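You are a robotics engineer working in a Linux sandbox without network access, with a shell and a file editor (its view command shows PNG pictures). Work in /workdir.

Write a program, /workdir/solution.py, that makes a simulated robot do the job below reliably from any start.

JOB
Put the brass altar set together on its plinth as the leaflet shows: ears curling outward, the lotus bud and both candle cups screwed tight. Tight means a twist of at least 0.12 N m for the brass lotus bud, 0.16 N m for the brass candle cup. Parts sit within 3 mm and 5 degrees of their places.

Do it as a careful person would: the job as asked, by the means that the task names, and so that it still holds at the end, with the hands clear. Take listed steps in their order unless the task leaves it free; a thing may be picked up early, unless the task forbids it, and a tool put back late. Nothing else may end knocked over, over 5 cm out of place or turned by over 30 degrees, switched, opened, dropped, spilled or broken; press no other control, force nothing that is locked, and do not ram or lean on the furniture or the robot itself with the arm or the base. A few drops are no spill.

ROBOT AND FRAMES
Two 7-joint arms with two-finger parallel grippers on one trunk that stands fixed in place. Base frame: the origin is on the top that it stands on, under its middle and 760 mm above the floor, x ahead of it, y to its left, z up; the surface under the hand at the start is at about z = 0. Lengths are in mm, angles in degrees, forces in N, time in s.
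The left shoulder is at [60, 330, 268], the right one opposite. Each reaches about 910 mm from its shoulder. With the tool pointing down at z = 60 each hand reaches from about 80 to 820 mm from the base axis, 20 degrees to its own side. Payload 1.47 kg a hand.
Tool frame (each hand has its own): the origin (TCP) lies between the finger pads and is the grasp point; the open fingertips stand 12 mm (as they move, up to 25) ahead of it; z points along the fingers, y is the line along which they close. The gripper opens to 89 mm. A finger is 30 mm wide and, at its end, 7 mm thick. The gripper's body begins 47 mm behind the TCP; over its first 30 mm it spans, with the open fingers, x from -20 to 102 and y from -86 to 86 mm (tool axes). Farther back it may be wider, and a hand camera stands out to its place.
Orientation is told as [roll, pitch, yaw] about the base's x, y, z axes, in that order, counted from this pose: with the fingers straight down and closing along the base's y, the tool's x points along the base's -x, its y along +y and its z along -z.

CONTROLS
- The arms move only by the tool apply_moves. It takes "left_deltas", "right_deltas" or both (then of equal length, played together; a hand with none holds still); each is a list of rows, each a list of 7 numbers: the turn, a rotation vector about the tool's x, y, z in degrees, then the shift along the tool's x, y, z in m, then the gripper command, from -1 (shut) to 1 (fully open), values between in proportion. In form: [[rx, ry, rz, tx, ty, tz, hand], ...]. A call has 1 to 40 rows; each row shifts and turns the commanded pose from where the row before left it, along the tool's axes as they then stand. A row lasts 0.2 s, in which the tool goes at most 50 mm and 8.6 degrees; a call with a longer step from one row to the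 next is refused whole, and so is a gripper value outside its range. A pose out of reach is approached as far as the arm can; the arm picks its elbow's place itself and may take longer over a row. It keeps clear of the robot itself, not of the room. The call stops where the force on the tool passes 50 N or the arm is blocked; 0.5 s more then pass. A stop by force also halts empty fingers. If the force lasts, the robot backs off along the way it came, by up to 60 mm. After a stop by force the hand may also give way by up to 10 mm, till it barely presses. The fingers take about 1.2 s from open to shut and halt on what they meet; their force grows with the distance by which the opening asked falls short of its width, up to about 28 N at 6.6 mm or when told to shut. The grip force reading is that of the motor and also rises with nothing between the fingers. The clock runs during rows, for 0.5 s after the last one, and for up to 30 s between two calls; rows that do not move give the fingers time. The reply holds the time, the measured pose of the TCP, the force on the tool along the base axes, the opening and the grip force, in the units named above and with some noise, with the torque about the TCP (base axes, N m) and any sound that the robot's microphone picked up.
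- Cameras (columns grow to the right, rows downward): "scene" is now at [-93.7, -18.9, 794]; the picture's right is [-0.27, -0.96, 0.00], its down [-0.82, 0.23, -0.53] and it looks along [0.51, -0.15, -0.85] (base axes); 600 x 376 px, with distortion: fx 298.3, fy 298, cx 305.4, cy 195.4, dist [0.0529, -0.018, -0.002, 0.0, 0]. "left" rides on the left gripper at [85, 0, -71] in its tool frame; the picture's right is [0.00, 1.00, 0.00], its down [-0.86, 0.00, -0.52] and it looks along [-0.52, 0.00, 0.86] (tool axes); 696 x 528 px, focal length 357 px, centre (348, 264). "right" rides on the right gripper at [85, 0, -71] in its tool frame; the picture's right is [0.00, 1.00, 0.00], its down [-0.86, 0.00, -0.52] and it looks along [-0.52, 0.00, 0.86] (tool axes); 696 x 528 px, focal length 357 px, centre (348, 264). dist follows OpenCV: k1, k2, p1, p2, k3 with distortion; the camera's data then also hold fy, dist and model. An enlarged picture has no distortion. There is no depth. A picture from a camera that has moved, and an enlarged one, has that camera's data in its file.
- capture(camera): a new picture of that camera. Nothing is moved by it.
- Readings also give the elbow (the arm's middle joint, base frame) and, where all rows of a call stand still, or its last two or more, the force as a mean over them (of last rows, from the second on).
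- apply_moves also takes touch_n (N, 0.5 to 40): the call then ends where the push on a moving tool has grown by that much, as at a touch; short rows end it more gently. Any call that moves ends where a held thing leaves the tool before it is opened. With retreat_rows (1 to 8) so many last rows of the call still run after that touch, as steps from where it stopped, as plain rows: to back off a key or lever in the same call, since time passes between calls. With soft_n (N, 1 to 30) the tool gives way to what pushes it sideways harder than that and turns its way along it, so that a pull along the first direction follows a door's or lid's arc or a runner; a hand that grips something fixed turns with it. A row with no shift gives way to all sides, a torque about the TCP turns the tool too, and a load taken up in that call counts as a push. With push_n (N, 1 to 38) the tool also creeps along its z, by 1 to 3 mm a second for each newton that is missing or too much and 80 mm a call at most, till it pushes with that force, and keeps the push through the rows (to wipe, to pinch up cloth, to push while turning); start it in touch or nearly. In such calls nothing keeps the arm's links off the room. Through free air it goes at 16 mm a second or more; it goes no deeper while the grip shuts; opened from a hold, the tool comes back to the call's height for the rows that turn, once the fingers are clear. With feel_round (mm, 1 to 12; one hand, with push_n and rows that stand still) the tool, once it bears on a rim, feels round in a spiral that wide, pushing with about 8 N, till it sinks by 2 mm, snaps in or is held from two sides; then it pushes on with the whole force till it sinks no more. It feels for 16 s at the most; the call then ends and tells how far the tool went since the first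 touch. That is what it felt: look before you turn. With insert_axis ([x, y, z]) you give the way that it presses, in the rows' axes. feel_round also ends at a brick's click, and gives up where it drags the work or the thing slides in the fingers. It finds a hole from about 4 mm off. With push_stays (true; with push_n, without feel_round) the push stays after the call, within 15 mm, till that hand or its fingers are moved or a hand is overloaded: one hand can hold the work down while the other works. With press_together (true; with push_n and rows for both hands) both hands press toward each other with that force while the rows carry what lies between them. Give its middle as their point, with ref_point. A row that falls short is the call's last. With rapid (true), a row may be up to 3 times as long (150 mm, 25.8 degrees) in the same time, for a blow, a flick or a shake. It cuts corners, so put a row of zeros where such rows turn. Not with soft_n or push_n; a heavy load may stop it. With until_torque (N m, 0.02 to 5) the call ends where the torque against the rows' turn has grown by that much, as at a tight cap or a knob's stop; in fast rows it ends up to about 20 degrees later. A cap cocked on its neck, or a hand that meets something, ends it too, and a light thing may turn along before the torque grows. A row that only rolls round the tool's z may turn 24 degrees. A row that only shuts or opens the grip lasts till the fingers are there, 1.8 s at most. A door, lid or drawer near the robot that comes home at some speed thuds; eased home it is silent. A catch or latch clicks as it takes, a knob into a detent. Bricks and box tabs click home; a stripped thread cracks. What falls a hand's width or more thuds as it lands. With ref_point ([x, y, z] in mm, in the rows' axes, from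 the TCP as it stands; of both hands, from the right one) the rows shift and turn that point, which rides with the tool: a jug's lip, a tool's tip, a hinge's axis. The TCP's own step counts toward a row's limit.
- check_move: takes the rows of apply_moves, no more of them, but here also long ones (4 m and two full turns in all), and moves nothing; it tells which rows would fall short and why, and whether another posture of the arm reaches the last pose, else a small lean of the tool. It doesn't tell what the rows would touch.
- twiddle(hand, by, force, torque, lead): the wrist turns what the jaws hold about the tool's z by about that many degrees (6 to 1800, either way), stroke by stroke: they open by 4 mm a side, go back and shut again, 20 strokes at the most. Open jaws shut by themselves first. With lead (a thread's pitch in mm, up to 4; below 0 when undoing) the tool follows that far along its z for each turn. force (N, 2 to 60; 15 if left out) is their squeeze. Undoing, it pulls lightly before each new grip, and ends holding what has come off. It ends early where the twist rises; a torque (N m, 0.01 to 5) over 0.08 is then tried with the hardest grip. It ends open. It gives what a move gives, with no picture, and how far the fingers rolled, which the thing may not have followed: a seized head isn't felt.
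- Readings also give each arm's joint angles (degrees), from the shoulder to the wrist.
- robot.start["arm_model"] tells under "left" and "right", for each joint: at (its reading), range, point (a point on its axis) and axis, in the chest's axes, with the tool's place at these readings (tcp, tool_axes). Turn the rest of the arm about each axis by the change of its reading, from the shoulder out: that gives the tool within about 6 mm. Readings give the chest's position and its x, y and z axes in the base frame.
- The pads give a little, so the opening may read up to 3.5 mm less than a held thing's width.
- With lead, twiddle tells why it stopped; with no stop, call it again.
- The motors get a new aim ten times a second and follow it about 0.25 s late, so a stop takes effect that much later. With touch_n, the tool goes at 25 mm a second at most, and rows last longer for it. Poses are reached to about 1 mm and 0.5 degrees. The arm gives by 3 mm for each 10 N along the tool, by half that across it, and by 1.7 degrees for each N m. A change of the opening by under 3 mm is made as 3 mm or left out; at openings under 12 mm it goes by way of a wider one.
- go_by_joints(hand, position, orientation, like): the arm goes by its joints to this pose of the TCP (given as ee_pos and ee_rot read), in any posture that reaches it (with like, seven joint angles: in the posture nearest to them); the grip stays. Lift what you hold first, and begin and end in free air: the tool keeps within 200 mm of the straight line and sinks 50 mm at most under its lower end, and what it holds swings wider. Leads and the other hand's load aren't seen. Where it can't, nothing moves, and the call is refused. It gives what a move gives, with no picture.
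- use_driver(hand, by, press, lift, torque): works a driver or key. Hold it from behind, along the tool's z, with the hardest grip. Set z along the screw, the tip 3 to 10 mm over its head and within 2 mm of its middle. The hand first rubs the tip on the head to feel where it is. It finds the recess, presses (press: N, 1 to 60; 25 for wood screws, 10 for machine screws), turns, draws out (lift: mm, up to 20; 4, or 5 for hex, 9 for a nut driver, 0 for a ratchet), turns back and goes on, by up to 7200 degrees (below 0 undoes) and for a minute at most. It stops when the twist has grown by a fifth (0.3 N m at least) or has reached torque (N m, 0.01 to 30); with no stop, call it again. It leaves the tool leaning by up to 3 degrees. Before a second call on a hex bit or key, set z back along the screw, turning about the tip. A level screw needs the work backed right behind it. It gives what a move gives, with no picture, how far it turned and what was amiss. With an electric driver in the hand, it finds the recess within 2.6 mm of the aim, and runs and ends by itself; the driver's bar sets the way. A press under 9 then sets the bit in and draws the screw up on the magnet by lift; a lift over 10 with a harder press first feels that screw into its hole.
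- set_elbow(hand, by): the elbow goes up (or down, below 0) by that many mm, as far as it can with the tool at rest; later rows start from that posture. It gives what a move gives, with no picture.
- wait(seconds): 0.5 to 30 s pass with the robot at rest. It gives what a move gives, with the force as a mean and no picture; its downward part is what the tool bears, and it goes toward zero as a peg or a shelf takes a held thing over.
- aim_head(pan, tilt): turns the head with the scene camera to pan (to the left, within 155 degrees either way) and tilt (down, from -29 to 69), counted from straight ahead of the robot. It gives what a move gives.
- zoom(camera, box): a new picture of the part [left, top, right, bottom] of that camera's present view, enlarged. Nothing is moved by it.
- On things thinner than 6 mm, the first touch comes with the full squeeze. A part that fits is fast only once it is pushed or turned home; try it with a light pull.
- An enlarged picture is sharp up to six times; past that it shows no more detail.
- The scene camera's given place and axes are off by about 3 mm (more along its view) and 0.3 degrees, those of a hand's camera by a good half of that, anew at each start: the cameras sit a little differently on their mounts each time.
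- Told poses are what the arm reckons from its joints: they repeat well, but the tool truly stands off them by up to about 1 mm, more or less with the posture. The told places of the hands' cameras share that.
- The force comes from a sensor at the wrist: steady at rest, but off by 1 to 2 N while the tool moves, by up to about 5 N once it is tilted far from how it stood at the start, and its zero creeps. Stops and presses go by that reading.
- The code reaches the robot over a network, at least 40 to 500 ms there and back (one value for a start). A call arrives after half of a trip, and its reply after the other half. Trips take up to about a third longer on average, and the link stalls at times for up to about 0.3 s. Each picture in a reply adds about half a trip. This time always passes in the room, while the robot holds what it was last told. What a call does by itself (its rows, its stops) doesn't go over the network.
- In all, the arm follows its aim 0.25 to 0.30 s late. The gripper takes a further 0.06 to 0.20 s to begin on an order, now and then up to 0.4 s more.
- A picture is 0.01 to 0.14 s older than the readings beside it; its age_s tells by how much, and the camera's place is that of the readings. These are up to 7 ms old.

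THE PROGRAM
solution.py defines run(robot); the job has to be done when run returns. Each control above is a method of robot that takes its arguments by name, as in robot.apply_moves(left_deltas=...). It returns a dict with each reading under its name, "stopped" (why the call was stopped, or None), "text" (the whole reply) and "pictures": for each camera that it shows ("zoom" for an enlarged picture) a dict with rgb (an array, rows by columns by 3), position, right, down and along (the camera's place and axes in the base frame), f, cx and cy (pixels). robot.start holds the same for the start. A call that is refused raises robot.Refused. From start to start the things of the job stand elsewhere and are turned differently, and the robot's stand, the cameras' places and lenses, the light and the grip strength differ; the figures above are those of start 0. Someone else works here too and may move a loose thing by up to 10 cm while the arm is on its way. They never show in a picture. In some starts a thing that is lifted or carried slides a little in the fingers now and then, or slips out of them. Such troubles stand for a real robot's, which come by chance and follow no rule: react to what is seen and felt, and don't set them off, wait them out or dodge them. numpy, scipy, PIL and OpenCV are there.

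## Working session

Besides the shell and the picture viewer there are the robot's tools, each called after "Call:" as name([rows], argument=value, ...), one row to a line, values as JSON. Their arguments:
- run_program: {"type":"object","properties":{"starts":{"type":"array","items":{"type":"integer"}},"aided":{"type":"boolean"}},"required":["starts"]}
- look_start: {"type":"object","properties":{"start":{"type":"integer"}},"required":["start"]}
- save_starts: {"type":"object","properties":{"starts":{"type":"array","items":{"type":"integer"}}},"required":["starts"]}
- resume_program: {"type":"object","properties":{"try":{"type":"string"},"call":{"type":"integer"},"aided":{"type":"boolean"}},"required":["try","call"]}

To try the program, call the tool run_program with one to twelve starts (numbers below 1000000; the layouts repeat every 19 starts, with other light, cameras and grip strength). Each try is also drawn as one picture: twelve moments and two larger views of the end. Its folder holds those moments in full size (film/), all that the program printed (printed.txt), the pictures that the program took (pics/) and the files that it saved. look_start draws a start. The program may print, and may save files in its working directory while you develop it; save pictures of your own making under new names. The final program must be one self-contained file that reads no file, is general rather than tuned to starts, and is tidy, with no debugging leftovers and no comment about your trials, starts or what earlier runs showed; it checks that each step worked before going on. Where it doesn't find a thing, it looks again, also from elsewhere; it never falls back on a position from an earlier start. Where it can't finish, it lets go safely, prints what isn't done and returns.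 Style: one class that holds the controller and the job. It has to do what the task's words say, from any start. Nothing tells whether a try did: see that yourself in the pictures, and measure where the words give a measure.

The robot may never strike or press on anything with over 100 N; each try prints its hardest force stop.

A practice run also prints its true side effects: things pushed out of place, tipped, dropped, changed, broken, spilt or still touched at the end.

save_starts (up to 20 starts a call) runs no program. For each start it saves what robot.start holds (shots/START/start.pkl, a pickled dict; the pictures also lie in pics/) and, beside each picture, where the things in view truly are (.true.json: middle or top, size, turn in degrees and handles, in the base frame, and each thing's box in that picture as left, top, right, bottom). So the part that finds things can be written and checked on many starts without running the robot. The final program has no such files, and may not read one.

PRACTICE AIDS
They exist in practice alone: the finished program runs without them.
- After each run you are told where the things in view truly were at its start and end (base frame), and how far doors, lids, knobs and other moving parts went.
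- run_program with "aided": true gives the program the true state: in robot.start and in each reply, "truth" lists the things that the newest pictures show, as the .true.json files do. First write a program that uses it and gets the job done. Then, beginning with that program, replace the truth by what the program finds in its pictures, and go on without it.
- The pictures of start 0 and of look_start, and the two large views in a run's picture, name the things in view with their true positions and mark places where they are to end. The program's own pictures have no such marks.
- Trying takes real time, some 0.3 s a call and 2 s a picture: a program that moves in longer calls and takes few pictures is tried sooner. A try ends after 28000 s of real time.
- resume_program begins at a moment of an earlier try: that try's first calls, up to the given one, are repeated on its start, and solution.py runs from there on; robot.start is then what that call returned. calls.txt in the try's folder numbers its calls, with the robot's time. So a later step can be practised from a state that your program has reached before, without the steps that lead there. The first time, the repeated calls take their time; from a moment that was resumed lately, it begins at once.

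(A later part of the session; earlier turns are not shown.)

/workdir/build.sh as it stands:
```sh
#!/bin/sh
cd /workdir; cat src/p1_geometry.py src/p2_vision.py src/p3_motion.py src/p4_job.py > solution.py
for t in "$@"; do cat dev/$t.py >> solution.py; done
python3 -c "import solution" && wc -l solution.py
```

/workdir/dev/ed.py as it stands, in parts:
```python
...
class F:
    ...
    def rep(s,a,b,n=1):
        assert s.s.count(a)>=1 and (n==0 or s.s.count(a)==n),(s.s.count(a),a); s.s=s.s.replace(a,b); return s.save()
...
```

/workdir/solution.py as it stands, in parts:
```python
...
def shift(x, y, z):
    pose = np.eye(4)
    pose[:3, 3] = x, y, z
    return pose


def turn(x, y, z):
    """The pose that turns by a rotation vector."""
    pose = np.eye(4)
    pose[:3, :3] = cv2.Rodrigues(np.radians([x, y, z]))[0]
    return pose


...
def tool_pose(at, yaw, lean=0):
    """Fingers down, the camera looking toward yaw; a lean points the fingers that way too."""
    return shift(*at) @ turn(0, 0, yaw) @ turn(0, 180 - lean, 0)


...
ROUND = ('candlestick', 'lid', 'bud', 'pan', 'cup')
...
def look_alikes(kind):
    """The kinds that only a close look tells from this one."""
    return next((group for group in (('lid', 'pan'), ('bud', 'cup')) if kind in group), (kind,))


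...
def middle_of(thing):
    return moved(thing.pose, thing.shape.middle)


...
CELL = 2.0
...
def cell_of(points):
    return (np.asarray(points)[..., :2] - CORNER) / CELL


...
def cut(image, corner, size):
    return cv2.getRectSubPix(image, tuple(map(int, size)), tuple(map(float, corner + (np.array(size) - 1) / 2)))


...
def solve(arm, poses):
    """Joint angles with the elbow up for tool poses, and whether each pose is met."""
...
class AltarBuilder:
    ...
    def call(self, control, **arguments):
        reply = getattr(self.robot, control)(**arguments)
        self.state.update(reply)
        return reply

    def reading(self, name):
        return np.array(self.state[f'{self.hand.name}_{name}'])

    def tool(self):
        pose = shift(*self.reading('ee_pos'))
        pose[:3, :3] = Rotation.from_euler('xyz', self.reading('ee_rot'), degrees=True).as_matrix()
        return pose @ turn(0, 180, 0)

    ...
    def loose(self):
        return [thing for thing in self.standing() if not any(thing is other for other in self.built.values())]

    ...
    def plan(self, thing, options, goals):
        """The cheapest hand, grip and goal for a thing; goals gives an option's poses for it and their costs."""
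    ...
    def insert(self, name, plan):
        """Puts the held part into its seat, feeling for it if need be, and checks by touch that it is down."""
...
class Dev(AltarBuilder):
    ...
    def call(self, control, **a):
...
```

```bash
cd /workdir && cat dev/ed.py && python3 - <<'E'
import sys; sys.path.insert(0,'dev')
from ed import F
f=F(4)
f.rep("""        way, room = (norm(goal[:2, 3] - at[:2]) for at in (self.tool()[:3, 3], self.hand.arm.points[0]))
        if not self.held and (way > 130 or room < 170 or abs(self.reading('joint angles')[2]) > 40):
""","""        far = norm((goal - self.tool())[:2, 3]) > 130
        if not self.held and (far or abs(self.reading('joint angles')[2]) > 40):
""")
f.rep("(25, -14), (-25, 14), (-45, 14)","(25, -14), (-25, 14)")
f.rep("width=plan.width, slot=thing.host and thing.pose)","width=plan.width, weight=0, slot=thing.host and thing.pose)")
E
./build.sh; awk 'length>120{print FILENAME": "FNR": "length}' src/*.py; python3 -m pyflakes solution.py 2>&1 | head; cat dev/tail.py; cat dev/sum.py
```

```text
import re
class F:
    def __init__(s,n): s.p={'1':'/workdir/src/p1_geometry.py','2':'/workdir/src/p2_vision.py','3':'/workdir/src/p3_motion.py','4':'/workdir/src/p4_job.py'}.get(str(n),n); s.s=open(s.p).read()
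    def rep(s,a,b,n=1):
        assert s.s.count(a)>=1 and (n==0 or s.s.count(a)==n),(s.s.count(a),a); s.s=s.s.replace(a,b); return s.save()
    def span(s,name):
        m=re.search(r'^( *)def '+name+r'\(',s.s,re.M); ind=len(m[1])
        e=re.compile(r'\n\n+ {0,%d}\S'%ind).search(s.s,m.end()); return m.start(),(e.start()+1 if e else len(s.s))
    def fn(s,name,text):
        a,b=s.span(name); s.s=s.s[:a]+text.strip('\n')+'\n'+s.s[b:] if text else s.s[:a]+s.s[b:].lstrip('\n'); return s.save()
    def save(s): open(s.p,'w').write(s.s); return s
if __name__=='__main__':
    import sys
    for name in sys.argv[1:]:
        for n in '4321':
            f=F(n)
            if re.search(r'def '+name+r'\(',f.s): a,b=f.span(name); print(f.s[a:b]); break
1728 solution.py
src/p1_geometry.py: 181: 122
src/p2_vision.py: 349: 123
src/p3_motion.py: 107: 128
src/p4_job.py: 64: 125
src/p4_job.py: 204: 122
src/p4_job.py: 407: 130
src/p4_job.py: 613: 123
src/p4_job.py: 780: 125
python3.13: No module named pyflakes


# ================================================================ development only
import pickle, time, traceback, sys
np.set_printoptions(precision=2, suppress=True, linewidth=250)
_log = None
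ATTEMPTS = 8
def LOG(*a):
    print(*a, file=_log); _log.flush()
six = lambda T: np.r_[T[:3, 3], turn_of(T)]
_fit, _identify = fit, identify
_quiet = [0]
def fit(thing, views, others, spread, frame=None, reaches=(6, 4, 2, 1, 1)):
    r = _fit(thing, views, others, spread, frame, reaches)
    if not _quiet[0] and sys._getframe(1).f_code.co_name != 'fit_held':
        F = np.eye(4) if frame is None else frame
        LOG('      fit', sys._getframe(1).f_code.co_name, thing.kind, [getattr(v, 'n', -1) for v in views], f'm={r.match:.2f} n={r.count} sw={getattr(r, "swell", 0):.2f} d=', (r.pose - thing.pose)[:3, 3] @ F[:3, :3], turn_of(r.pose @ inv(thing.pose)) @ F[:3, :3], 'at', r.pose[:3, 3])
    return r
def identify(views, guess, others, level, wanted):
    _quiet[0] = 1; r = _identify(views, guess, others, level, wanted); _quiet[0] = 0
    LOG('      identify', guess.kind, '->', r.kind, [v.n for v in views], f'm={r.match:.2f} n={r.count} sw={getattr(r, "swell", 0):.2f} tilt={tilt_of(r.pose):.0f} mid', moved(r.pose, SHAPES[r.kind].middle), 'was', middle_of(guess))
    return r
class Dev(AltarBuilder):
    n = 0; calls = 0; seen = []; depth = 0
    def call(self, control, **a):
        try: r = super().call(control, **a)
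        except Exception as e: LOG('   REFUSED', control, {k: v for k, v in a.items() if 'deltas' not in k}, e); raise
        finally: self.calls += 1
        h = self.hand.name; s = self.state
        extra = [l for l in r['text'].split('\n') if not l.startswith(('left_', 'right_', 'chest', 'head', 't:', 'stops so', 'right joints allow', 'left joints allow'))]
        rows = len(a.get(h + '_deltas', []))
        LOG(f"   #{self.calls} t={s['t']} {control[:5]}{rows}", *[f'{k}={v}' for k, v in a.items() if isinstance(v, (int, float))], h[0], 'p', *s[h+'_ee_pos'], 'r', *s[h+'_ee_rot'], 'F', *s[h+'_wrist_force'], 'Tz', s[h+'_wrist_torque'][2], 'w', s[h+'_opening'], 'g', round(s[h+'_grasp_force']), 'q', *[round(x) for x in s[h+'_joint angles']], *[e.replace('stopped in row', 'STOP').replace('; the commanded pose is now the measured one', '').replace('the force on the tool changed by as much as was asked', 'touch')[:150] for e in extra])
        self.watch(r.get('truth', []))
        if control == 'aim_head': self.calls += 1
        return r
    def watch(self, truth):
        mine = None
        if self.held:
            est = middle_of(thing_of(self.held.thing.kind, self.tool() @ self.held.local))
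            c = [t for t in truth if t['name'].split()[-1] == self.held.thing.kind and norm(t['centre'] - est) < 50]
            if c:
                mine = min(c, key=lambda t: norm(t['centre'] - est)); loc = moved(inv(self.tool()), mine['centre'])
                if norm(loc - getattr(self.held, 'true', loc)) > 3: LOG('    SLID', self.held.thing.kind, loc - self.held.true, 'tilt', mine['tilt']); self.held.true = loc
                if not hasattr(self.held, 'true'): self.held.true = loc
        last, self.last_truth = getattr(self, 'last_truth', []), [t for t in truth]
        if [t['name'] for t in last] == [t['name'] for t in truth]:
            for a, b in zip(last, truth):
                if b is not mine and norm(np.subtract(a['centre'], b['centre'])) > 5: LOG('    MOVED', a['name'], a['centre'], b['centre'], 'yaw', a['yaw'], b['yaw'], 'tilt', b['tilt'])
    def look(self, at=None, half=0):
        v = super().look(at, half); self.n += 1; self.calls += 1; v.n = self.n
        truth = self.last_truth = self.robot.last.get('truth', [])
        news = [t for t in truth if not any(o['name'] == t['name'] and norm(np.subtract(o['centre'], t['centre'])) < 1.5 and abs(o['tilt'] - t['tilt']) < 2 for o in self.seen)]
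        LOG(f'    look {self.n} #{self.calls}', *([f"[{t['name'].split()[-1]} {t['centre']} y{t['yaw']} t{t['tilt']}]" for t in news] if self.things else []))
        self.seen += news
        pic = list(self.robot.last['pictures'].values())[0]
        cv2.imwrite(f'v{self.n:03d}.png', pic['rgb'][..., ::-1])
        pickle.dump(dict(pic={k: x for k, x in pic.items() if k != 'rgb'}, corr=self.hand.correction, tool=v.tool, hand=self.hand.name, w=float(self.reading('opening')), truth=truth,
                         things=[(t.kind, t.pose) for t in self.standing()], held=[(t.kind, t.pose) for t in v.held], tone=getattr(self.hand, 'tone', None)), open(f'v{self.n:03d}.pkl', 'wb'))
        return v
    def fit_held(self, *a):
        was = self.held.local; r = super().fit_held(*a)
        est = middle_of(thing_of(self.held.thing.kind, self.tool() @ self.held.local)); tr = min(self.last_truth, key=lambda t: norm(t['centre'] - est), default=None)
        LOG('    held' if norm((self.held.local - was)[:3, 3]) < 2 else '    HELD', self.held.thing.kind, self.n, 'd', (self.held.local - was)[:3, 3], round(turn_of(self.held.local @ inv(was))[1], 1), tr and ('err', (tr['centre'] - est) @ self.tool()[:3, :3], 'tilt', tr['tilt'], round(tilt_of(self.tool() @ self.held.local))))
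        return r
def _wrap(name):
    base = getattr(AltarBuilder, name)
    def f(self, *a, **k):
        LOG(' ' * self.depth + '>' + name, *[getattr(x, 'kind', x) for x in a if isinstance(x, (str, int)) or hasattr(x, 'kind')], f'real={time.time() - self.t0:.0f}')
        if name in ('mount', 'survey', 'screw', 'inspect'):
            pickle.dump({k: v for k, v in vars(self).items() if k not in ('robot', 'state', 'survey')}, open(f'{name}_{self.calls}.pkl', 'wb'))
        try: r = base(self, *a, **k)
        except RuntimeError as e: LOG('   !!', name, e); raise
        if name == 'plan': LOG('      plan', r and (round(r.cost, 1), r.hand.name, 'lean', round(180 - tilt_of(a[0].pose @ r.grip)), round(180 - tilt_of(r.goal @ r.grip)), 'goal', r.goal[:3, 3], solve(r.hand.arm, [a[0].pose @ r.grip, r.goal @ r.grip])[0].round().tolist()))
        if name == 'calibrate': LOG('      correction', six(self.hand.correction))
        if name == 'survey': LOG('      things', [(t.kind, middle_of(t).round().tolist(), round(tilt_of(t.pose))) for t in self.things], list(self.built))
        if name == 'stroke': LOG('      twist', r)
        return r
    setattr(Dev, name, f)
for _n in 'survey calibrate mount examine search plan pick hover insert set_down screw stroke drag make_room look_at_seat return_to let_go inspect'.split():
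    if hasattr(AltarBuilder, _n): _wrap(_n)
class Spy:
    def __init__(s, r): s.r = r; s.start = r.start; s.Refused = r.Refused
    def __getattr__(s, n):
        def f(**a): s.last = getattr(s.r, n)(**a); return s.last
        return f
def run(robot):
    global _log
    _log = open('log.txt', 'w')
    if robot.start['t'] > 0:
        d = Dev.__new__(Dev); vars(d).update(pickle.load(open(RESUME, 'rb'))); d.robot = Spy(robot); d.state = dict(robot.start); d.trying = None
        s0 = pickle.load(open('/workdir/shots/0/start.pkl', 'rb'))
        for h in d.hands:
            if not hasattr(h, 'lens'): h.lens = view_of(s0['pictures'][h.name], np.eye(4))
        for t in d.things: t.shifted = t.askew = False
        d.fallen = set(FALLEN)
        for hand, other in zip(d.hands, d.hands[::-1]): hand.posts = [(other.arm.points[0, :2], 112, 150, 700), (other.arm.points[0, :2], 60, 0, 150),(hand.arm.points[0, :2], 60, 0, 330), ((0, 0), 42, 0, 95), ((0, 0), 16, 0, 900)]
        d.call('wait', seconds=0.5)
        d.survey = lambda attempt: attempt and Dev.survey(d, attempt)
        if 'survey' in RESUME: del d.survey
        if 'screw' in RESUME: d.open_to(39)
    else: d = Dev(Spy(robot))
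    d.t0 = time.time()
    try: d.run()
    except SystemError: pass
    except Exception: LOG(traceback.format_exc()); print(traceback.format_exc()[-500:])
    print('real', round(time.time() - d.t0), 'sim', d.state['t'], 'looks', d.n)
import sys,re,glob
# short report of a run: only what is unusual
for d in sys.argv[1:]:
    print('==',d); step=''; tw=[]; nins=0; prev=None
    for l in open(d+'/log.txt'):
        l=re.sub(' +',' ',l.rstrip()); n=re.search(r'#(\d+)',l); call=n[1] if n else locals().get('call')
        if l.startswith('>mount'): step=l[7:].split(' real')[0]; shown=False
        def P(x): print(f' [{step} #{call}]',x[:230])
        m=re.search(r'fit (\w+) (\w+) (\[.*?\]) m=([\d.]+) n=(\d+) sw=\S+ d= \[(.*?)\] \[(.*?)\]',l)
        if m:
            mt=float(m[4]); dd=max(abs(float(x)) for x in m[6].split())
            if m[1]=='fit_held': pass
            elif mt<0.55 or dd>4: P(l.split(' at ')[0])
        elif 'identify' in l:
            if float(re.search(r'm=([\d.]+)',l)[1])<0.65: P(l)
        elif l.startswith(' twist'): tw.append(round(float(l.split()[1]),2))
        elif 'feel_round' in l or 'REFUSED' in l or '!!' in l or l.startswith(('>search','>survey','>return','Traceback',' File',' SLID',' MOVED',' HELD','>show','>look_at')) or 'Error' in l or 'sound' in l or 'left the tool' in l or ('STOP' in l and 'touch' not in l.split('STOP')[1]) or 'short' in l:
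            P(re.sub(r' r -?[\d.]+ -?[\d.]+ -?[\d.]+ F',' F',l))
    print(' twists',[t for t in tw if t>.045],len(tw))
```

```bash
cd /workdir && python3 - <<'E'
import sys; sys.path.insert(0,'dev')
from ed import F
F(1).rep("""    strut = [(x, y, z) for x in (-15, 15) for y, z in ((half + 5, tip - 42), (half + 18, tip - 42), (13, -76), (27, -76))]
""","""    strut = [(x, y, z) for x in (-15, 15) for y, z in (
        (half + 5, tip - 42), (half + 18, tip - 42), (13, -76), (27, -76))]
""")
F(2).rep("""            shares = [np.mean(cut(evidence, cell_of(low).round() - 8, (high - low) / CELL + 16) != 0) for evidence in maps]
""","""            window = cell_of(low).round() - 8, (high - low) / CELL + 16
            shares = [np.mean(cut(evidence, *window) != 0) for evidence in maps]
""")
F(3).rep("""    return np.array([shift(*arm.points[0]) @ turn(0, 0, azimuth) @ shift(radius, 0, z) @ turn(*lean) @ tool_pose((0, 0, 0), yaw)
                     for azimuth, radius, z, yaw, *lean in np.linspace(*ends, count)])
""","""    return np.array([shift(*arm.points[0]) @ turn(0, 0, azimuth) @ shift(radius, 0, z)
                     @ turn(*lean) @ tool_pose((0, 0, 0), yaw)
                     for azimuth, radius, z, yaw, *lean in np.linspace(*ends, count)])
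""")
f=F(4)
f.rep("""    return [Record(grip=tool_pose(at, yaw), width=hold.width, cost=0) for yaw in range(0, 360, 15 if kind in ROUND else 180)]
""","""    yaws = range(0, 360, 15 if kind in ROUND else 180)
    return [Record(grip=tool_pose(at, yaw), width=hold.width, cost=0) for yaw in yaws]
""")
f.rep("""        stopped = self.call('go_by_joints', hand=self.hand.name, position=goal[:3, 3].tolist(),
                            orientation=orientation.tolist(), like=solve(self.hand.arm, [goal])[0][0].tolist())['stopped']
""","""        (posture,), _ = solve(self.hand.arm, [goal])
        stopped = self.call('go_by_joints', hand=self.hand.name, position=goal[:3, 3].tolist(),
                            orientation=orientation.tolist(), like=posture.tolist())['stopped']
""")
f.rep("""        self.builder = min(self.hands, key=lambda hand: max(norm(middle_of(thing) - hand.arm.points[0]) for thing in self.things))
""","""        places = np.array([middle_of(thing) for thing in self.things])
        self.builder = min(self.hands, key=lambda hand: norm(places - hand.arm.points[0], axis=1).max())
""")
f.rep("""        # An ear cannot stand, so a leaning hand seats it; tipped onto its other face, it lets the hand lean the other way.
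""","""        # An ear cannot stand, so a leaning hand seats it; on its other face, it lets the hand lean the other way.
""")
f.rep("""        found = [thing for thing in self.loose() if thing.kind == kind or thing.kind in look_alikes(kind) and not thing.sure]
""","""        found = [thing for thing in self.loose()
                 if thing.kind == kind or thing.kind in look_alikes(kind) and not thing.sure]
""")
E
./build.sh; awk 'length>120{print FILENAME": "FNR": "length}' src/*.py
python3 - <<'E'
import ast,re
s=open('/workdir/solution.py').read(); t=ast.parse(s)
names=[n.name for n in ast.walk(t) if isinstance(n,ast.FunctionDef)]
for n in names:
    if len(re.findall(r'\b'+n+r'\b',s))<2: print('unused',n)
for fn in ast.walk(t):
    if isinstance(fn,ast.FunctionDef):
        st={n.id for n in ast.walk(fn) if isinstance(n,ast.Name) and isinstance(n.ctx,ast.Store)}|{a.arg for a in fn.args.args}
        ld={n.id for n in ast.walk(fn) if isinstance(n,ast.Name) and isinstance(n.ctx,ast.Load)}
        u=st-ld-{'_','self'}
        if u: print(fn.name,u)
E
./build.sh tail; cp -r src tmp/src_031; df -h . | tail -1; du -sh runs
```

```text
1735 solution.py
unused __init__
1841 solution.py
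/dev/vda        252G   21G   61G  26% /
20G	runs
```

Call:
run_program(starts=[70,71,72,73,75,76,78,79,80,81], aided=false)

```text
start 70: the program ran to its end; ended at 1300 s after 685 calls; force stops 0; side effects: none; picture: runs/031_start70/film.png
truly, at the start (base frame, mm): rosewood plinth middle [333.0, -173.0, 16.0], turned -40.0 degrees; brass censer middle [251.0, -278.0, 47.0], turned -41.0 degrees; brass ear middle [121.0, 27.0, 44.0], turned -44.0 degrees; brass ear middle [168.0, -18.0, 44.0], turned -44.0 degrees; brass candlestick middle [74.0, -119.0, 62.0], turned -56.0 degrees; brass drip pan middle [473.0, -347.0, 8.0], turned -36.0 degrees; brass candlestick middle [332.0, -521.0, 62.0], turned 155.0 degrees; brass drip pan middle [486.0, -473.0, 8.0], turned -114.0 degrees; brass candle cup middle [333.0, -386.0, 13.0], turned 76.0 degrees; brass candle cup middle [588.0, -456.0, 13.0], turned 7.0 degrees; altar set leaflet middle [410.0, 24.0, 133.0], turned -38.0 degrees; blue plug middle [575.0, -567.0, 7.0], turned -40.0 degrees; yellow plug middle [606.0, -593.0, 7.0], turned -40.0 degrees; green plug middle [637.0, -618.0, 7.0], turned -40.0 degrees; slotted block middle [141.0, 7.0, 11.0], turned -44.0 degrees; left party speaker middle [781.0, -455.0, 87.0], turned -40.0 degrees
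truly, at the end (base frame, mm): rosewood plinth middle [334.0, -173.0, 16.0], turned -40.0 degrees; brass censer middle [334.0, -173.0, 72.0], turned -40.0 degrees; brass ear middle [283.0, -129.0, 113.0], turned 140.0 degrees; brass ear middle [386.0, -217.0, 113.0], turned -41.0 degrees; censer lid middle [334.0, -172.0, 134.0], turned 32.0 degrees; brass candlestick middle [426.0, -249.0, 87.0], turned 25.0 degrees; brass drip pan middle [425.0, -249.0, 137.0], turned 50.0 degrees; brass candlestick middle [241.0, -95.0, 87.0], turned -141.0 degrees; brass drip pan middle [241.0, -94.0, 137.0], turned -167.0 degrees; brass lotus bud middle [334.0, -172.0, 165.0], turned -42.0 degrees; brass candle cup middle [241.0, -95.0, 155.0], turned 33.0 degrees; brass candle cup middle [426.0, -249.0, 155.0], turned -148.0 degrees
Trouble: the pan slipped out of the fingers.
The altar set is put together.
real 1536 sim 1300.2 looks 109

start 71: the program ran to its end; ended at 1179 s after 623 calls; force stops 0; side effects: none; picture: runs/031_start71/film.png
truly, at the start (base frame, mm): rosewood plinth middle [386.0, -106.0, 16.0], turned -49.0 degrees; brass censer middle [233.0, -131.0, 47.0], turned 122.0 degrees; brass ear middle [195.0, 92.0, 44.0], turned -28.0 degrees; brass ear middle [252.0, 61.0, 44.0], turned -28.0 degrees; censer lid middle [194.0, -420.0, 23.0], turned 115.0 degrees; brass candlestick middle [399.0, -303.0, 62.0], turned -62.0 degrees; brass drip pan middle [525.0, -296.0, 8.0], turned -45.0 degrees; brass candlestick middle [367.0, -424.0, 62.0], turned -155.0 degrees; brass drip pan middle [566.0, -412.0, 8.0], turned -78.0 degrees; brass lotus bud middle [234.0, -281.0, 13.0], turned 23.0 degrees; brass candle cup middle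 [468.0, -363.0, 13.0], turned -115.0 degrees; brass candle cup middle [498.0, -483.0, 13.0], turned 173.0 degrees; altar set leaflet middle [544.0, 76.0, 133.0], turned -47.0 degrees; slotted block middle [220.0, 78.0, 11.0], turned -28.0 degrees; blue plug middle [565.0, -532.0, 7.0], turned -49.0 degrees; yellow plug middle [591.0, -563.0, 7.0], turned -49.0 degrees
truly, at the end (base frame, mm): rosewood plinth middle [387.0, -105.0, 16.0], turned -49.0 degrees; brass censer middle [387.0, -105.0, 72.0], turned 130.0 degrees; brass ear middle [431.0, -156.0, 113.0], turned -50.0 degrees; brass ear middle [343.0, -53.0, 113.0], turned 131.0 degrees; censer lid middle [388.0, -104.0, 134.0], turned -28.0 degrees; brass candlestick middle [465.0, -195.0, 87.0], turned -3.0 degrees; brass drip pan middle [308.0, -13.0, 137.0], turned -155.0 degrees; brass candlestick middle [308.0, -14.0, 87.0], turned -85.0 degrees; brass drip pan middle [465.0, -194.0, 137.0], turned 161.0 degrees; brass lotus bud middle [388.0, -104.0, 165.0], turned -89.0 degrees; brass candle cup middle [465.0, -195.0, 155.0], turned -19.0 degrees; brass candle cup middle [308.0, -14.0, 155.0], turned -29.0 degrees
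The altar set is put together.
real 1447 sim 1178.9 looks 92

start 72: the program ran to its end; ended at 1294 s after 638 calls; force stops 0; side effects: none; picture: runs/031_start72/film.png
truly, at the start (base frame, mm): rosewood plinth middle [328.0, -140.0, 16.0], turned -43.0 degrees; brass censer middle [167.0, -166.0, 47.0], turned 139.0 degrees; brass ear middle [116.0, 68.0, 44.0], turned -29.0 degrees; brass ear middle [173.0, 37.0, 44.0], turned -29.0 degrees; brass candlestick middle [344.0, -315.0, 62.0], turned 13.0 degrees; brass drip pan middle [447.0, -370.0, 8.0], turned 122.0 degrees; brass candlestick middle [289.0, -385.0, 62.0], turned 140.0 degrees; brass drip pan middle [550.0, -395.0, 8.0], turned -63.0 degrees; brass lotus bud middle [332.0, -480.0, 13.0], turned 164.0 degrees; brass candle cup middle [233.0, -322.0, 13.0], turned 146.0 degrees; brass candle cup middle [600.0, -485.0, 13.0], turned -79.0 degrees; altar set leaflet middle [469.0, 39.0, 133.0], turned -35.0 degrees; blue plug middle [548.0, -547.0, 7.0], turned -43.0 degrees; yellow plug middle [577.0, -574.0, 7.0], turned -43.0 degrees; green plug middle [606.0, -602.0, 7.0], turned -43.0 degrees; slotted block middle [141.0, 54.0, 11.0], turned -29.0 degrees
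truly, at the end (base frame, mm): rosewood plinth middle [328.0, -140.0, 16.0], turned -43.0 degrees; brass censer middle [329.0, -140.0, 72.0], turned 136.0 degrees; brass ear middle [281.0, -93.0, 113.0], turned 137.0 degrees; brass ear middle [378.0, -187.0, 113.0], turned -44.0 degrees; censer lid middle [330.0, -140.0, 134.0], turned -99.0 degrees; brass candlestick middle [240.0, -57.0, 87.0], turned 78.0 degrees; brass drip pan middle [240.0, -56.0, 137.0], turned -113.0 degrees; brass candlestick middle [416.0, -221.0, 87.0], turned -147.0 degrees; brass drip pan middle [416.0, -221.0, 137.0], turned 83.0 degrees; brass lotus bud middle [330.0, -140.0, 165.0], turned 31.0 degrees; brass candle cup middle [416.0, -221.0, 155.0], turned -64.0 degrees; brass candle cup middle [240.0, -57.0, 155.0], turned 55.0 degrees
The altar set is put together.
real 1535 sim 1293.7 looks 94

start 73: the program ran to its end; ended at 1217 s after 598 calls; force stops 0; side effects: none; picture: runs/031_start73/film.png
truly, at the start (base frame, mm): rosewood plinth middle [345.0, -177.0, 16.0], turned -43.0 degrees; brass censer middle [261.0, -269.0, 47.0], turned -43.0 degrees; brass ear middle [147.0, 44.0, 44.0], turned -54.0 degrees; brass ear middle [185.0, -8.0, 44.0], turned -54.0 degrees; brass candlestick middle [345.0, -354.0, 62.0], turned -46.0 degrees; brass drip pan middle [456.0, -381.0, 8.0], turned -45.0 degrees; brass candlestick middle [300.0, -461.0, 62.0], turned 71.0 degrees; brass drip pan middle [538.0, -463.0, 8.0], turned -69.0 degrees; brass lotus bud middle [155.0, -219.0, 13.0], turned 155.0 degrees; brass candle cup middle [394.0, -424.0, 13.0], turned -35.0 degrees; brass candle cup middle [447.0, -510.0, 13.0], turned -8.0 degrees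; altar set leaflet middle [461.0, 49.0, 133.0], turned -33.0 degrees; slotted block middle [164.0, 21.0, 11.0], turned -54.0 degrees; blue plug middle [579.0, -564.0, 7.0], turned -41.0 degrees; yellow plug middle [609.0, -591.0, 7.0], turned -41.0 degrees
truly, at the end (base frame, mm): rosewood plinth middle [346.0, -177.0, 16.0], turned -44.0 degrees; brass censer middle [346.0, -176.0, 72.0], turned -44.0 degrees; brass ear middle [395.0, -223.0, 113.0], turned -45.0 degrees; brass ear middle [298.0, -129.0, 113.0], turned 136.0 degrees; censer lid middle [346.0, -176.0, 134.0], turned -176.0 degrees; brass candlestick middle [433.0, -258.0, 87.0], turned -81.0 degrees; brass drip pan middle [258.0, -93.0, 137.0], turned 44.0 degrees; brass candlestick middle [258.0, -93.0, 87.0], turned 162.0 degrees; brass drip pan middle [434.0, -258.0, 137.0], turned -42.0 degrees; brass lotus bud middle [346.0, -176.0, 165.0], turned -120.0 degrees; brass candle cup middle [433.0, -258.0, 155.0], turned 79.0 degrees; brass candle cup middle [258.0, -93.0, 155.0], turned 164.0 degrees
The altar set is put together.
real 1507 sim 1216.4 looks 86

start 75: the program ran to its end; ended at 1667 s after 783 calls; force stops 0; side effects: none; picture: runs/031_start75/film.png
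truly, at the start (base frame, mm): rosewood plinth middle [352.0, -479.0, 16.0], turned 136.0 degrees; brass censer middle [427.0, -376.0, 47.0], turned 141.0 degrees; brass ear middle [642.0, -635.0, 44.0], turned 151.0 degrees; brass ear middle [585.0, -604.0, 44.0], turned 151.0 degrees; censer lid middle [288.0, -223.0, 23.0], turned -18.0 degrees; brass candlestick middle [544.0, -468.0, 62.0], turned -169.0 degrees; brass drip pan middle [209.0, -313.0, 8.0], turned 137.0 degrees; brass candlestick middle [550.0, -162.0, 62.0], turned -92.0 degrees; brass drip pan middle [183.0, -204.0, 8.0], turned -49.0 degrees; brass lotus bud middle [485.0, -261.0, 13.0], turned 149.0 degrees; brass candle cup middle [407.0, -134.0, 13.0], turned -68.0 degrees; brass candle cup middle [245.0, -126.0, 13.0], turned -128.0 degrees; altar set leaflet middle [232.0, -644.0, 133.0], turned 140.0 degrees; slotted block middle [617.0, -622.0, 11.0], turned 151.0 degrees
truly, at the end (base frame, mm): rosewood plinth middle [353.0, -479.0, 16.0], turned 136.0 degrees; brass censer middle [353.0, -479.0, 72.0], turned 135.0 degrees; brass ear middle [401.0, -527.0, 113.0], turned -45.0 degrees; brass ear middle [306.0, -432.0, 113.0], turned 135.0 degrees; censer lid middle [353.0, -480.0, 134.0], turned -142.0 degrees; brass candlestick middle [440.0, -561.0, 87.0], turned -106.0 degrees; brass drip pan middle [440.0, -561.0, 137.0], turned -161.0 degrees; brass candlestick middle [267.0, -395.0, 87.0], turned -23.0 degrees; brass drip pan middle [267.0, -395.0, 137.0], turned 6.0 degrees; brass lotus bud middle [353.0, -480.0, 165.0], turned 56.0 degrees; brass candle cup middle [440.0, -561.0, 155.0], turned 34.0 degrees; brass candle cup middle [267.0, -395.0, 155.0], turned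 85.0 degrees; altar set leaflet middle [232.0, -644.0, 133.0], turned 140.0 degrees
Trouble: the bud slipped out of the fingers.
Trouble: the bud was wedged in its seat.
The altar set is put together.
real 1857 sim 1666.7 looks 134

start 76: the program ran to its end; ended at 1242 s after 615 calls; force stops 0; side effects: none; picture: runs/031_start76/film.png
truly, at the start (base frame, mm): rosewood plinth middle [400.0, -109.0, 16.0], turned -43.0 degrees; brass censer middle [223.0, -115.0, 47.0], turned 137.0 degrees; brass ear middle [202.0, 104.0, 44.0], turned -60.0 degrees; brass ear middle [235.0, 48.0, 44.0], turned -60.0 degrees; censer lid middle [511.0, -354.0, 23.0], turned 173.0 degrees; brass drip pan middle [323.0, -274.0, 8.0], turned 128.0 degrees; brass candlestick middle [395.0, -435.0, 62.0], turned 143.0 degrees; brass drip pan middle [621.0, -409.0, 8.0], turned -21.0 degrees; brass lotus bud middle [411.0, -250.0, 13.0], turned 116.0 degrees; brass candle cup middle [302.0, -445.0, 13.0], turned -12.0 degrees; brass candle cup middle [535.0, -472.0, 13.0], turned 45.0 degrees; altar set leaflet middle [552.0, 87.0, 133.0], turned -42.0 degrees; blue plug middle [624.0, -513.0, 7.0], turned -43.0 degrees; yellow plug middle [653.0, -540.0, 7.0], turned -43.0 degrees; green plug middle [683.0, -568.0, 7.0], turned -43.0 degrees; slotted block middle [217.0, 79.0, 11.0], turned -60.0 degrees
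truly, at the end (base frame, mm): rosewood plinth middle [401.0, -108.0, 16.0], turned -43.0 degrees; brass censer middle [402.0, -108.0, 72.0], turned 137.0 degrees; brass ear middle [352.0, -61.0, 113.0], turned 137.0 degrees; brass ear middle [451.0, -155.0, 113.0], turned -45.0 degrees; censer lid middle [402.0, -107.0, 134.0], turned 134.0 degrees; brass candlestick middle [489.0, -189.0, 87.0], turned -157.0 degrees; brass drip pan middle [489.0, -188.0, 137.0], turned 67.0 degrees; brass candlestick middle [313.0, -25.0, 87.0], turned -152.0 degrees; brass drip pan middle [313.0, -25.0, 137.0], turned 104.0 degrees; brass lotus bud middle [402.0, -107.0, 165.0], turned -74.0 degrees; brass candle cup middle [313.0, -25.0, 155.0], turned 39.0 degrees; brass candle cup middle [489.0, -189.0, 155.0], turned 151.0 degrees
The altar set is put together.
real 1558 sim 1242.3 looks 92

start 78: the program ran to its end; ended at 1231 s after 674 calls; force stops 0; side effects: none; picture: runs/031_start78/film.png
truly, at the start (base frame, mm): rosewood plinth middle [400.0, -102.0, 16.0], turned -45.0 degrees; brass censer middle [348.0, -235.0, 47.0], turned -40.0 degrees; brass ear middle [127.0, 81.0, 44.0], turned -27.0 degrees; brass ear middle [185.0, 51.0, 44.0], turned -27.0 degrees; censer lid middle [256.0, -286.0, 23.0], turned 51.0 degrees; brass candlestick middle [214.0, -64.0, 62.0], turned -95.0 degrees; brass drip pan middle [498.0, -309.0, 8.0], turned -37.0 degrees; brass candlestick middle [296.0, -417.0, 62.0], turned -144.0 degrees; brass drip pan middle [566.0, -418.0, 8.0], turned 93.0 degrees; brass lotus bud middle [342.0, -358.0, 13.0], turned 47.0 degrees; brass candle cup middle [415.0, -374.0, 13.0], turned 62.0 degrees;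 brass candle cup middle [455.0, -434.0, 13.0], turned -168.0 degrees; altar set leaflet middle [539.0, 79.0, 133.0], turned -52.0 degrees; blue plug middle [597.0, -503.0, 7.0], turned -45.0 degrees; yellow plug middle [625.0, -531.0, 7.0], turned -45.0 degrees; green plug middle [653.0, -560.0, 7.0], turned -45.0 degrees
truly, at the end (base frame, mm): rosewood plinth middle [401.0, -101.0, 16.0], turned -45.0 degrees; brass censer middle [401.0, -102.0, 72.0], turned -46.0 degrees; brass ear middle [354.0, -53.0, 113.0], turned 134.0 degrees; brass ear middle [448.0, -150.0, 113.0], turned -47.0 degrees; censer lid middle [401.0, -101.0, 134.0], turned 143.0 degrees; brass candlestick middle [316.0, -15.0, 87.0], turned -34.0 degrees; brass drip pan middle [316.0, -15.0, 137.0], turned -123.0 degrees; brass candlestick middle [486.0, -186.0, 87.0], turned -161.0 degrees; brass drip pan middle [487.0, -186.0, 137.0], turned 153.0 degrees; brass lotus bud middle [401.0, -101.0, 165.0], turned -106.0 degrees; brass candle cup middle [486.0, -186.0, 155.0], turned -65.0 degrees; brass candle cup middle [316.0, -15.0, 155.0], turned -35.0 degrees
Trouble: the bud was wedged in its seat.
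Trouble: the cup slipped out of the fingers.
The altar set is put together.
real 1488 sim 1230.8 looks 114

start 79: the program ran to its end; ended at 1329 s after 639 calls; force stops 0; side effects: none; picture: runs/031_start79/film.png
truly, at the start (base frame, mm): rosewood plinth middle [305.0, -165.0, 16.0], turned -48.0 degrees; brass censer middle [193.0, -211.0, 47.0], turned -50.0 degrees; brass ear middle [117.0, 48.0, 44.0], turned -61.0 degrees; brass ear middle [149.0, -9.0, 44.0], turned -61.0 degrees; censer lid middle [88.0, -95.0, 23.0], turned 115.0 degrees; brass candlestick middle [200.0, -371.0, 62.0], turned 158.0 degrees; brass drip pan middle [430.0, -385.0, 8.0], turned -53.0 degrees; brass drip pan middle [469.0, -486.0, 8.0], turned 31.0 degrees; brass candle cup middle [317.0, -318.0, 13.0], turned -154.0 degrees; brass candle cup middle [417.0, -566.0, 13.0], turned -55.0 degrees; altar set leaflet middle [439.0, -15.0, 133.0], turned -43.0 degrees; blue plug middle [491.0, -589.0, 7.0], turned -48.0 degrees; yellow plug middle [518.0, -618.0, 7.0], turned -48.0 degrees; left party speaker middle [710.0, -507.0, 87.0], turned -48.0 degrees; green plug middle [544.0, -648.0, 7.0], turned -48.0 degrees; slotted block middle [131.0, 23.0, 11.0], turned -61.0 degrees
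truly, at the end (base frame, mm): rosewood plinth middle [306.0, -164.0, 16.0], turned -48.0 degrees; brass censer middle [307.0, -165.0, 72.0], turned -49.0 degrees; brass ear middle [262.0, -113.0, 113.0], turned 131.0 degrees; brass ear middle [351.0, -215.0, 113.0], turned -49.0 degrees; censer lid middle [307.0, -164.0, 134.0], turned 91.0 degrees; brass candlestick middle [386.0, -253.0, 87.0], turned -137.0 degrees; brass drip pan middle [225.0, -74.0, 137.0], turned 116.0 degrees; brass candlestick middle [225.0, -75.0, 87.0], turned -129.0 degrees; brass drip pan middle [386.0, -252.0, 137.0], turned 96.0 degrees; brass lotus bud middle [307.0, -164.0, 165.0], turned -94.0 degrees; brass candle cup middle [386.0, -253.0, 155.0], turned -35.0 degrees; brass candle cup middle [225.0, -75.0, 155.0], turned -20.0 degrees
The altar set is put together.
real 1591 sim 1328.4 looks 95

start 80: the program ran to its end; ended at 1257 s after 668 calls; force stops 0; side effects: none; picture: runs/031_start80/film.png
truly, at the start (base frame, mm): rosewood plinth middle [371.0, -68.0, 16.0], turned -50.0 degrees; brass censer middle [269.0, -131.0, 47.0], turned -43.0 degrees; brass ear middle [199.0, 183.0, 44.0], turned -50.0 degrees; brass ear middle [240.0, 133.0, 44.0], turned -50.0 degrees; censer lid middle [198.0, -268.0, 23.0], turned -145.0 degrees; brass candlestick middle [174.0, 66.0, 62.0], turned 39.0 degrees; brass drip pan middle [358.0, -294.0, 8.0], turned 156.0 degrees; brass candlestick middle [238.0, -359.0, 62.0], turned 169.0 degrees; brass drip pan middle [420.0, -380.0, 8.0], turned -144.0 degrees; brass lotus bud middle [467.0, -306.0, 13.0], turned -38.0 degrees; brass candle cup middle [261.0, -461.0, 13.0], turned 107.0 degrees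; brass candle cup middle [573.0, -405.0, 13.0], turned -61.0 degrees; altar set leaflet middle [510.0, 134.0, 133.0], turned -69.0 degrees; blue plug middle [539.0, -499.0, 7.0], turned -50.0 degrees; yellow plug middle [564.0, -530.0, 7.0], turned -50.0 degrees; green plug middle [590.0, -561.0, 7.0], turned -50.0 degrees
truly, at the end (base frame, mm): rosewood plinth middle [372.0, -68.0, 16.0], turned -50.0 degrees; brass censer middle [372.0, -67.0, 72.0], turned -51.0 degrees; brass ear middle [415.0, -119.0, 113.0], turned -51.0 degrees; brass ear middle [329.0, -14.0, 113.0], turned 129.0 degrees; censer lid middle [372.0, -66.0, 134.0], turned -129.0 degrees; brass candlestick middle [295.0, 26.0, 87.0], turned 122.0 degrees; brass drip pan middle [447.0, -159.0, 137.0], turned 31.0 degrees; brass candlestick middle [448.0, -159.0, 87.0], turned -136.0 degrees; brass drip pan middle [294.0, 26.0, 137.0], turned 103.0 degrees; brass lotus bud middle [372.0, -66.0, 165.0], turned -96.0 degrees; brass candle cup middle [448.0, -159.0, 155.0], turned -56.0 degrees; brass candle cup middle [295.0, 26.0, 155.0], turned 117.0 degrees
The altar set is put together.
real 1543 sim 1256.8 looks 102

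start 81: the program ran to its end; ended at 3794 s after 2276 calls; force stops 0; side effects: none; picture: runs/031_start81/film.png
truly, at the start (base frame, mm): rosewood plinth middle [410.0, -63.0, 16.0], turned -96.0 degrees; brass censer middle [295.0, 19.0, 47.0], turned -88.0 degrees; brass ear middle [376.0, 234.0, 44.0], turned -62.0 degrees; brass ear middle [407.0, 177.0, 44.0], turned -62.0 degrees; censer lid middle [160.0, -55.0, 23.0], turned -116.0 degrees; brass candlestick middle [298.0, -140.0, 62.0], turned 57.0 degrees; brass drip pan middle [321.0, -270.0, 8.0], turned -3.0 degrees; brass candlestick middle [47.0, -103.0, 62.0], turned -34.0 degrees; brass drip pan middle [306.0, -462.0, 8.0], turned -13.0 degrees; brass lotus bud middle [135.0, -190.0, 13.0], turned -162.0 degrees; brass candle cup middle [182.0, -299.0, 13.0], turned -171.0 degrees; brass candle cup middle [252.0, -378.0, 13.0], turned -98.0 degrees; slotted block middle [389.0, 209.0, 11.0], turned -62.0 degrees; left party speaker middle [424.0, -592.0, 87.0], turned -96.0 degrees; altar set leaflet middle [647.0, 15.0, 133.0], turned -111.0 degrees
truly, at the end (base frame, mm): rosewood plinth middle [411.0, -61.0, 16.0], turned -96.0 degrees; brass censer middle [411.0, -62.0, 72.0], turned -96.0 degrees; brass ear middle [418.0, 5.0, 113.0], turned 85.0 degrees; brass ear middle [404.0, -129.0, 113.0], turned -96.0 degrees; censer lid middle [410.0, -62.0, 134.0], turned -110.0 degrees; brass candlestick middle [423.0, 57.0, 87.0], turned -36.0 degrees; brass drip pan middle [397.0, -180.0, 137.0], turned -129.0 degrees; brass candlestick middle [397.0, -180.0, 87.0], turned 51.0 degrees; brass drip pan middle [423.0, 58.0, 137.0], turned -47.0 degrees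; brass lotus bud middle [410.0, -62.0, 165.0], turned -150.0 degrees; brass candle cup middle [423.0, 57.0, 155.0], turned -24.0 degrees; brass candle cup middle [397.0, -180.0, 155.0], turned 74.0 degrees; microphone receiver middle [416.0, -752.0, 37.0], turned -96.0 degrees; left party speaker middle [424.0, -592.0, 87.0], turned -96.0 degrees; wiring chart middle [641.0, -803.0, 133.0], turned -96.0 degrees
Trouble: the candlestick cannot be made out.
Trouble: the second cup does not get tight.
Trouble: the second cup does not get tight.
Trouble: the second cup does not get tight.
Trouble: the second cup does not get tight.
Trouble: the second cup does not get tight.
Trouble: the second cup does not get tight.
Trouble: the second cup does not get tight.
Not done: second cup.
real 4872 sim 3793.5 looks 213
```

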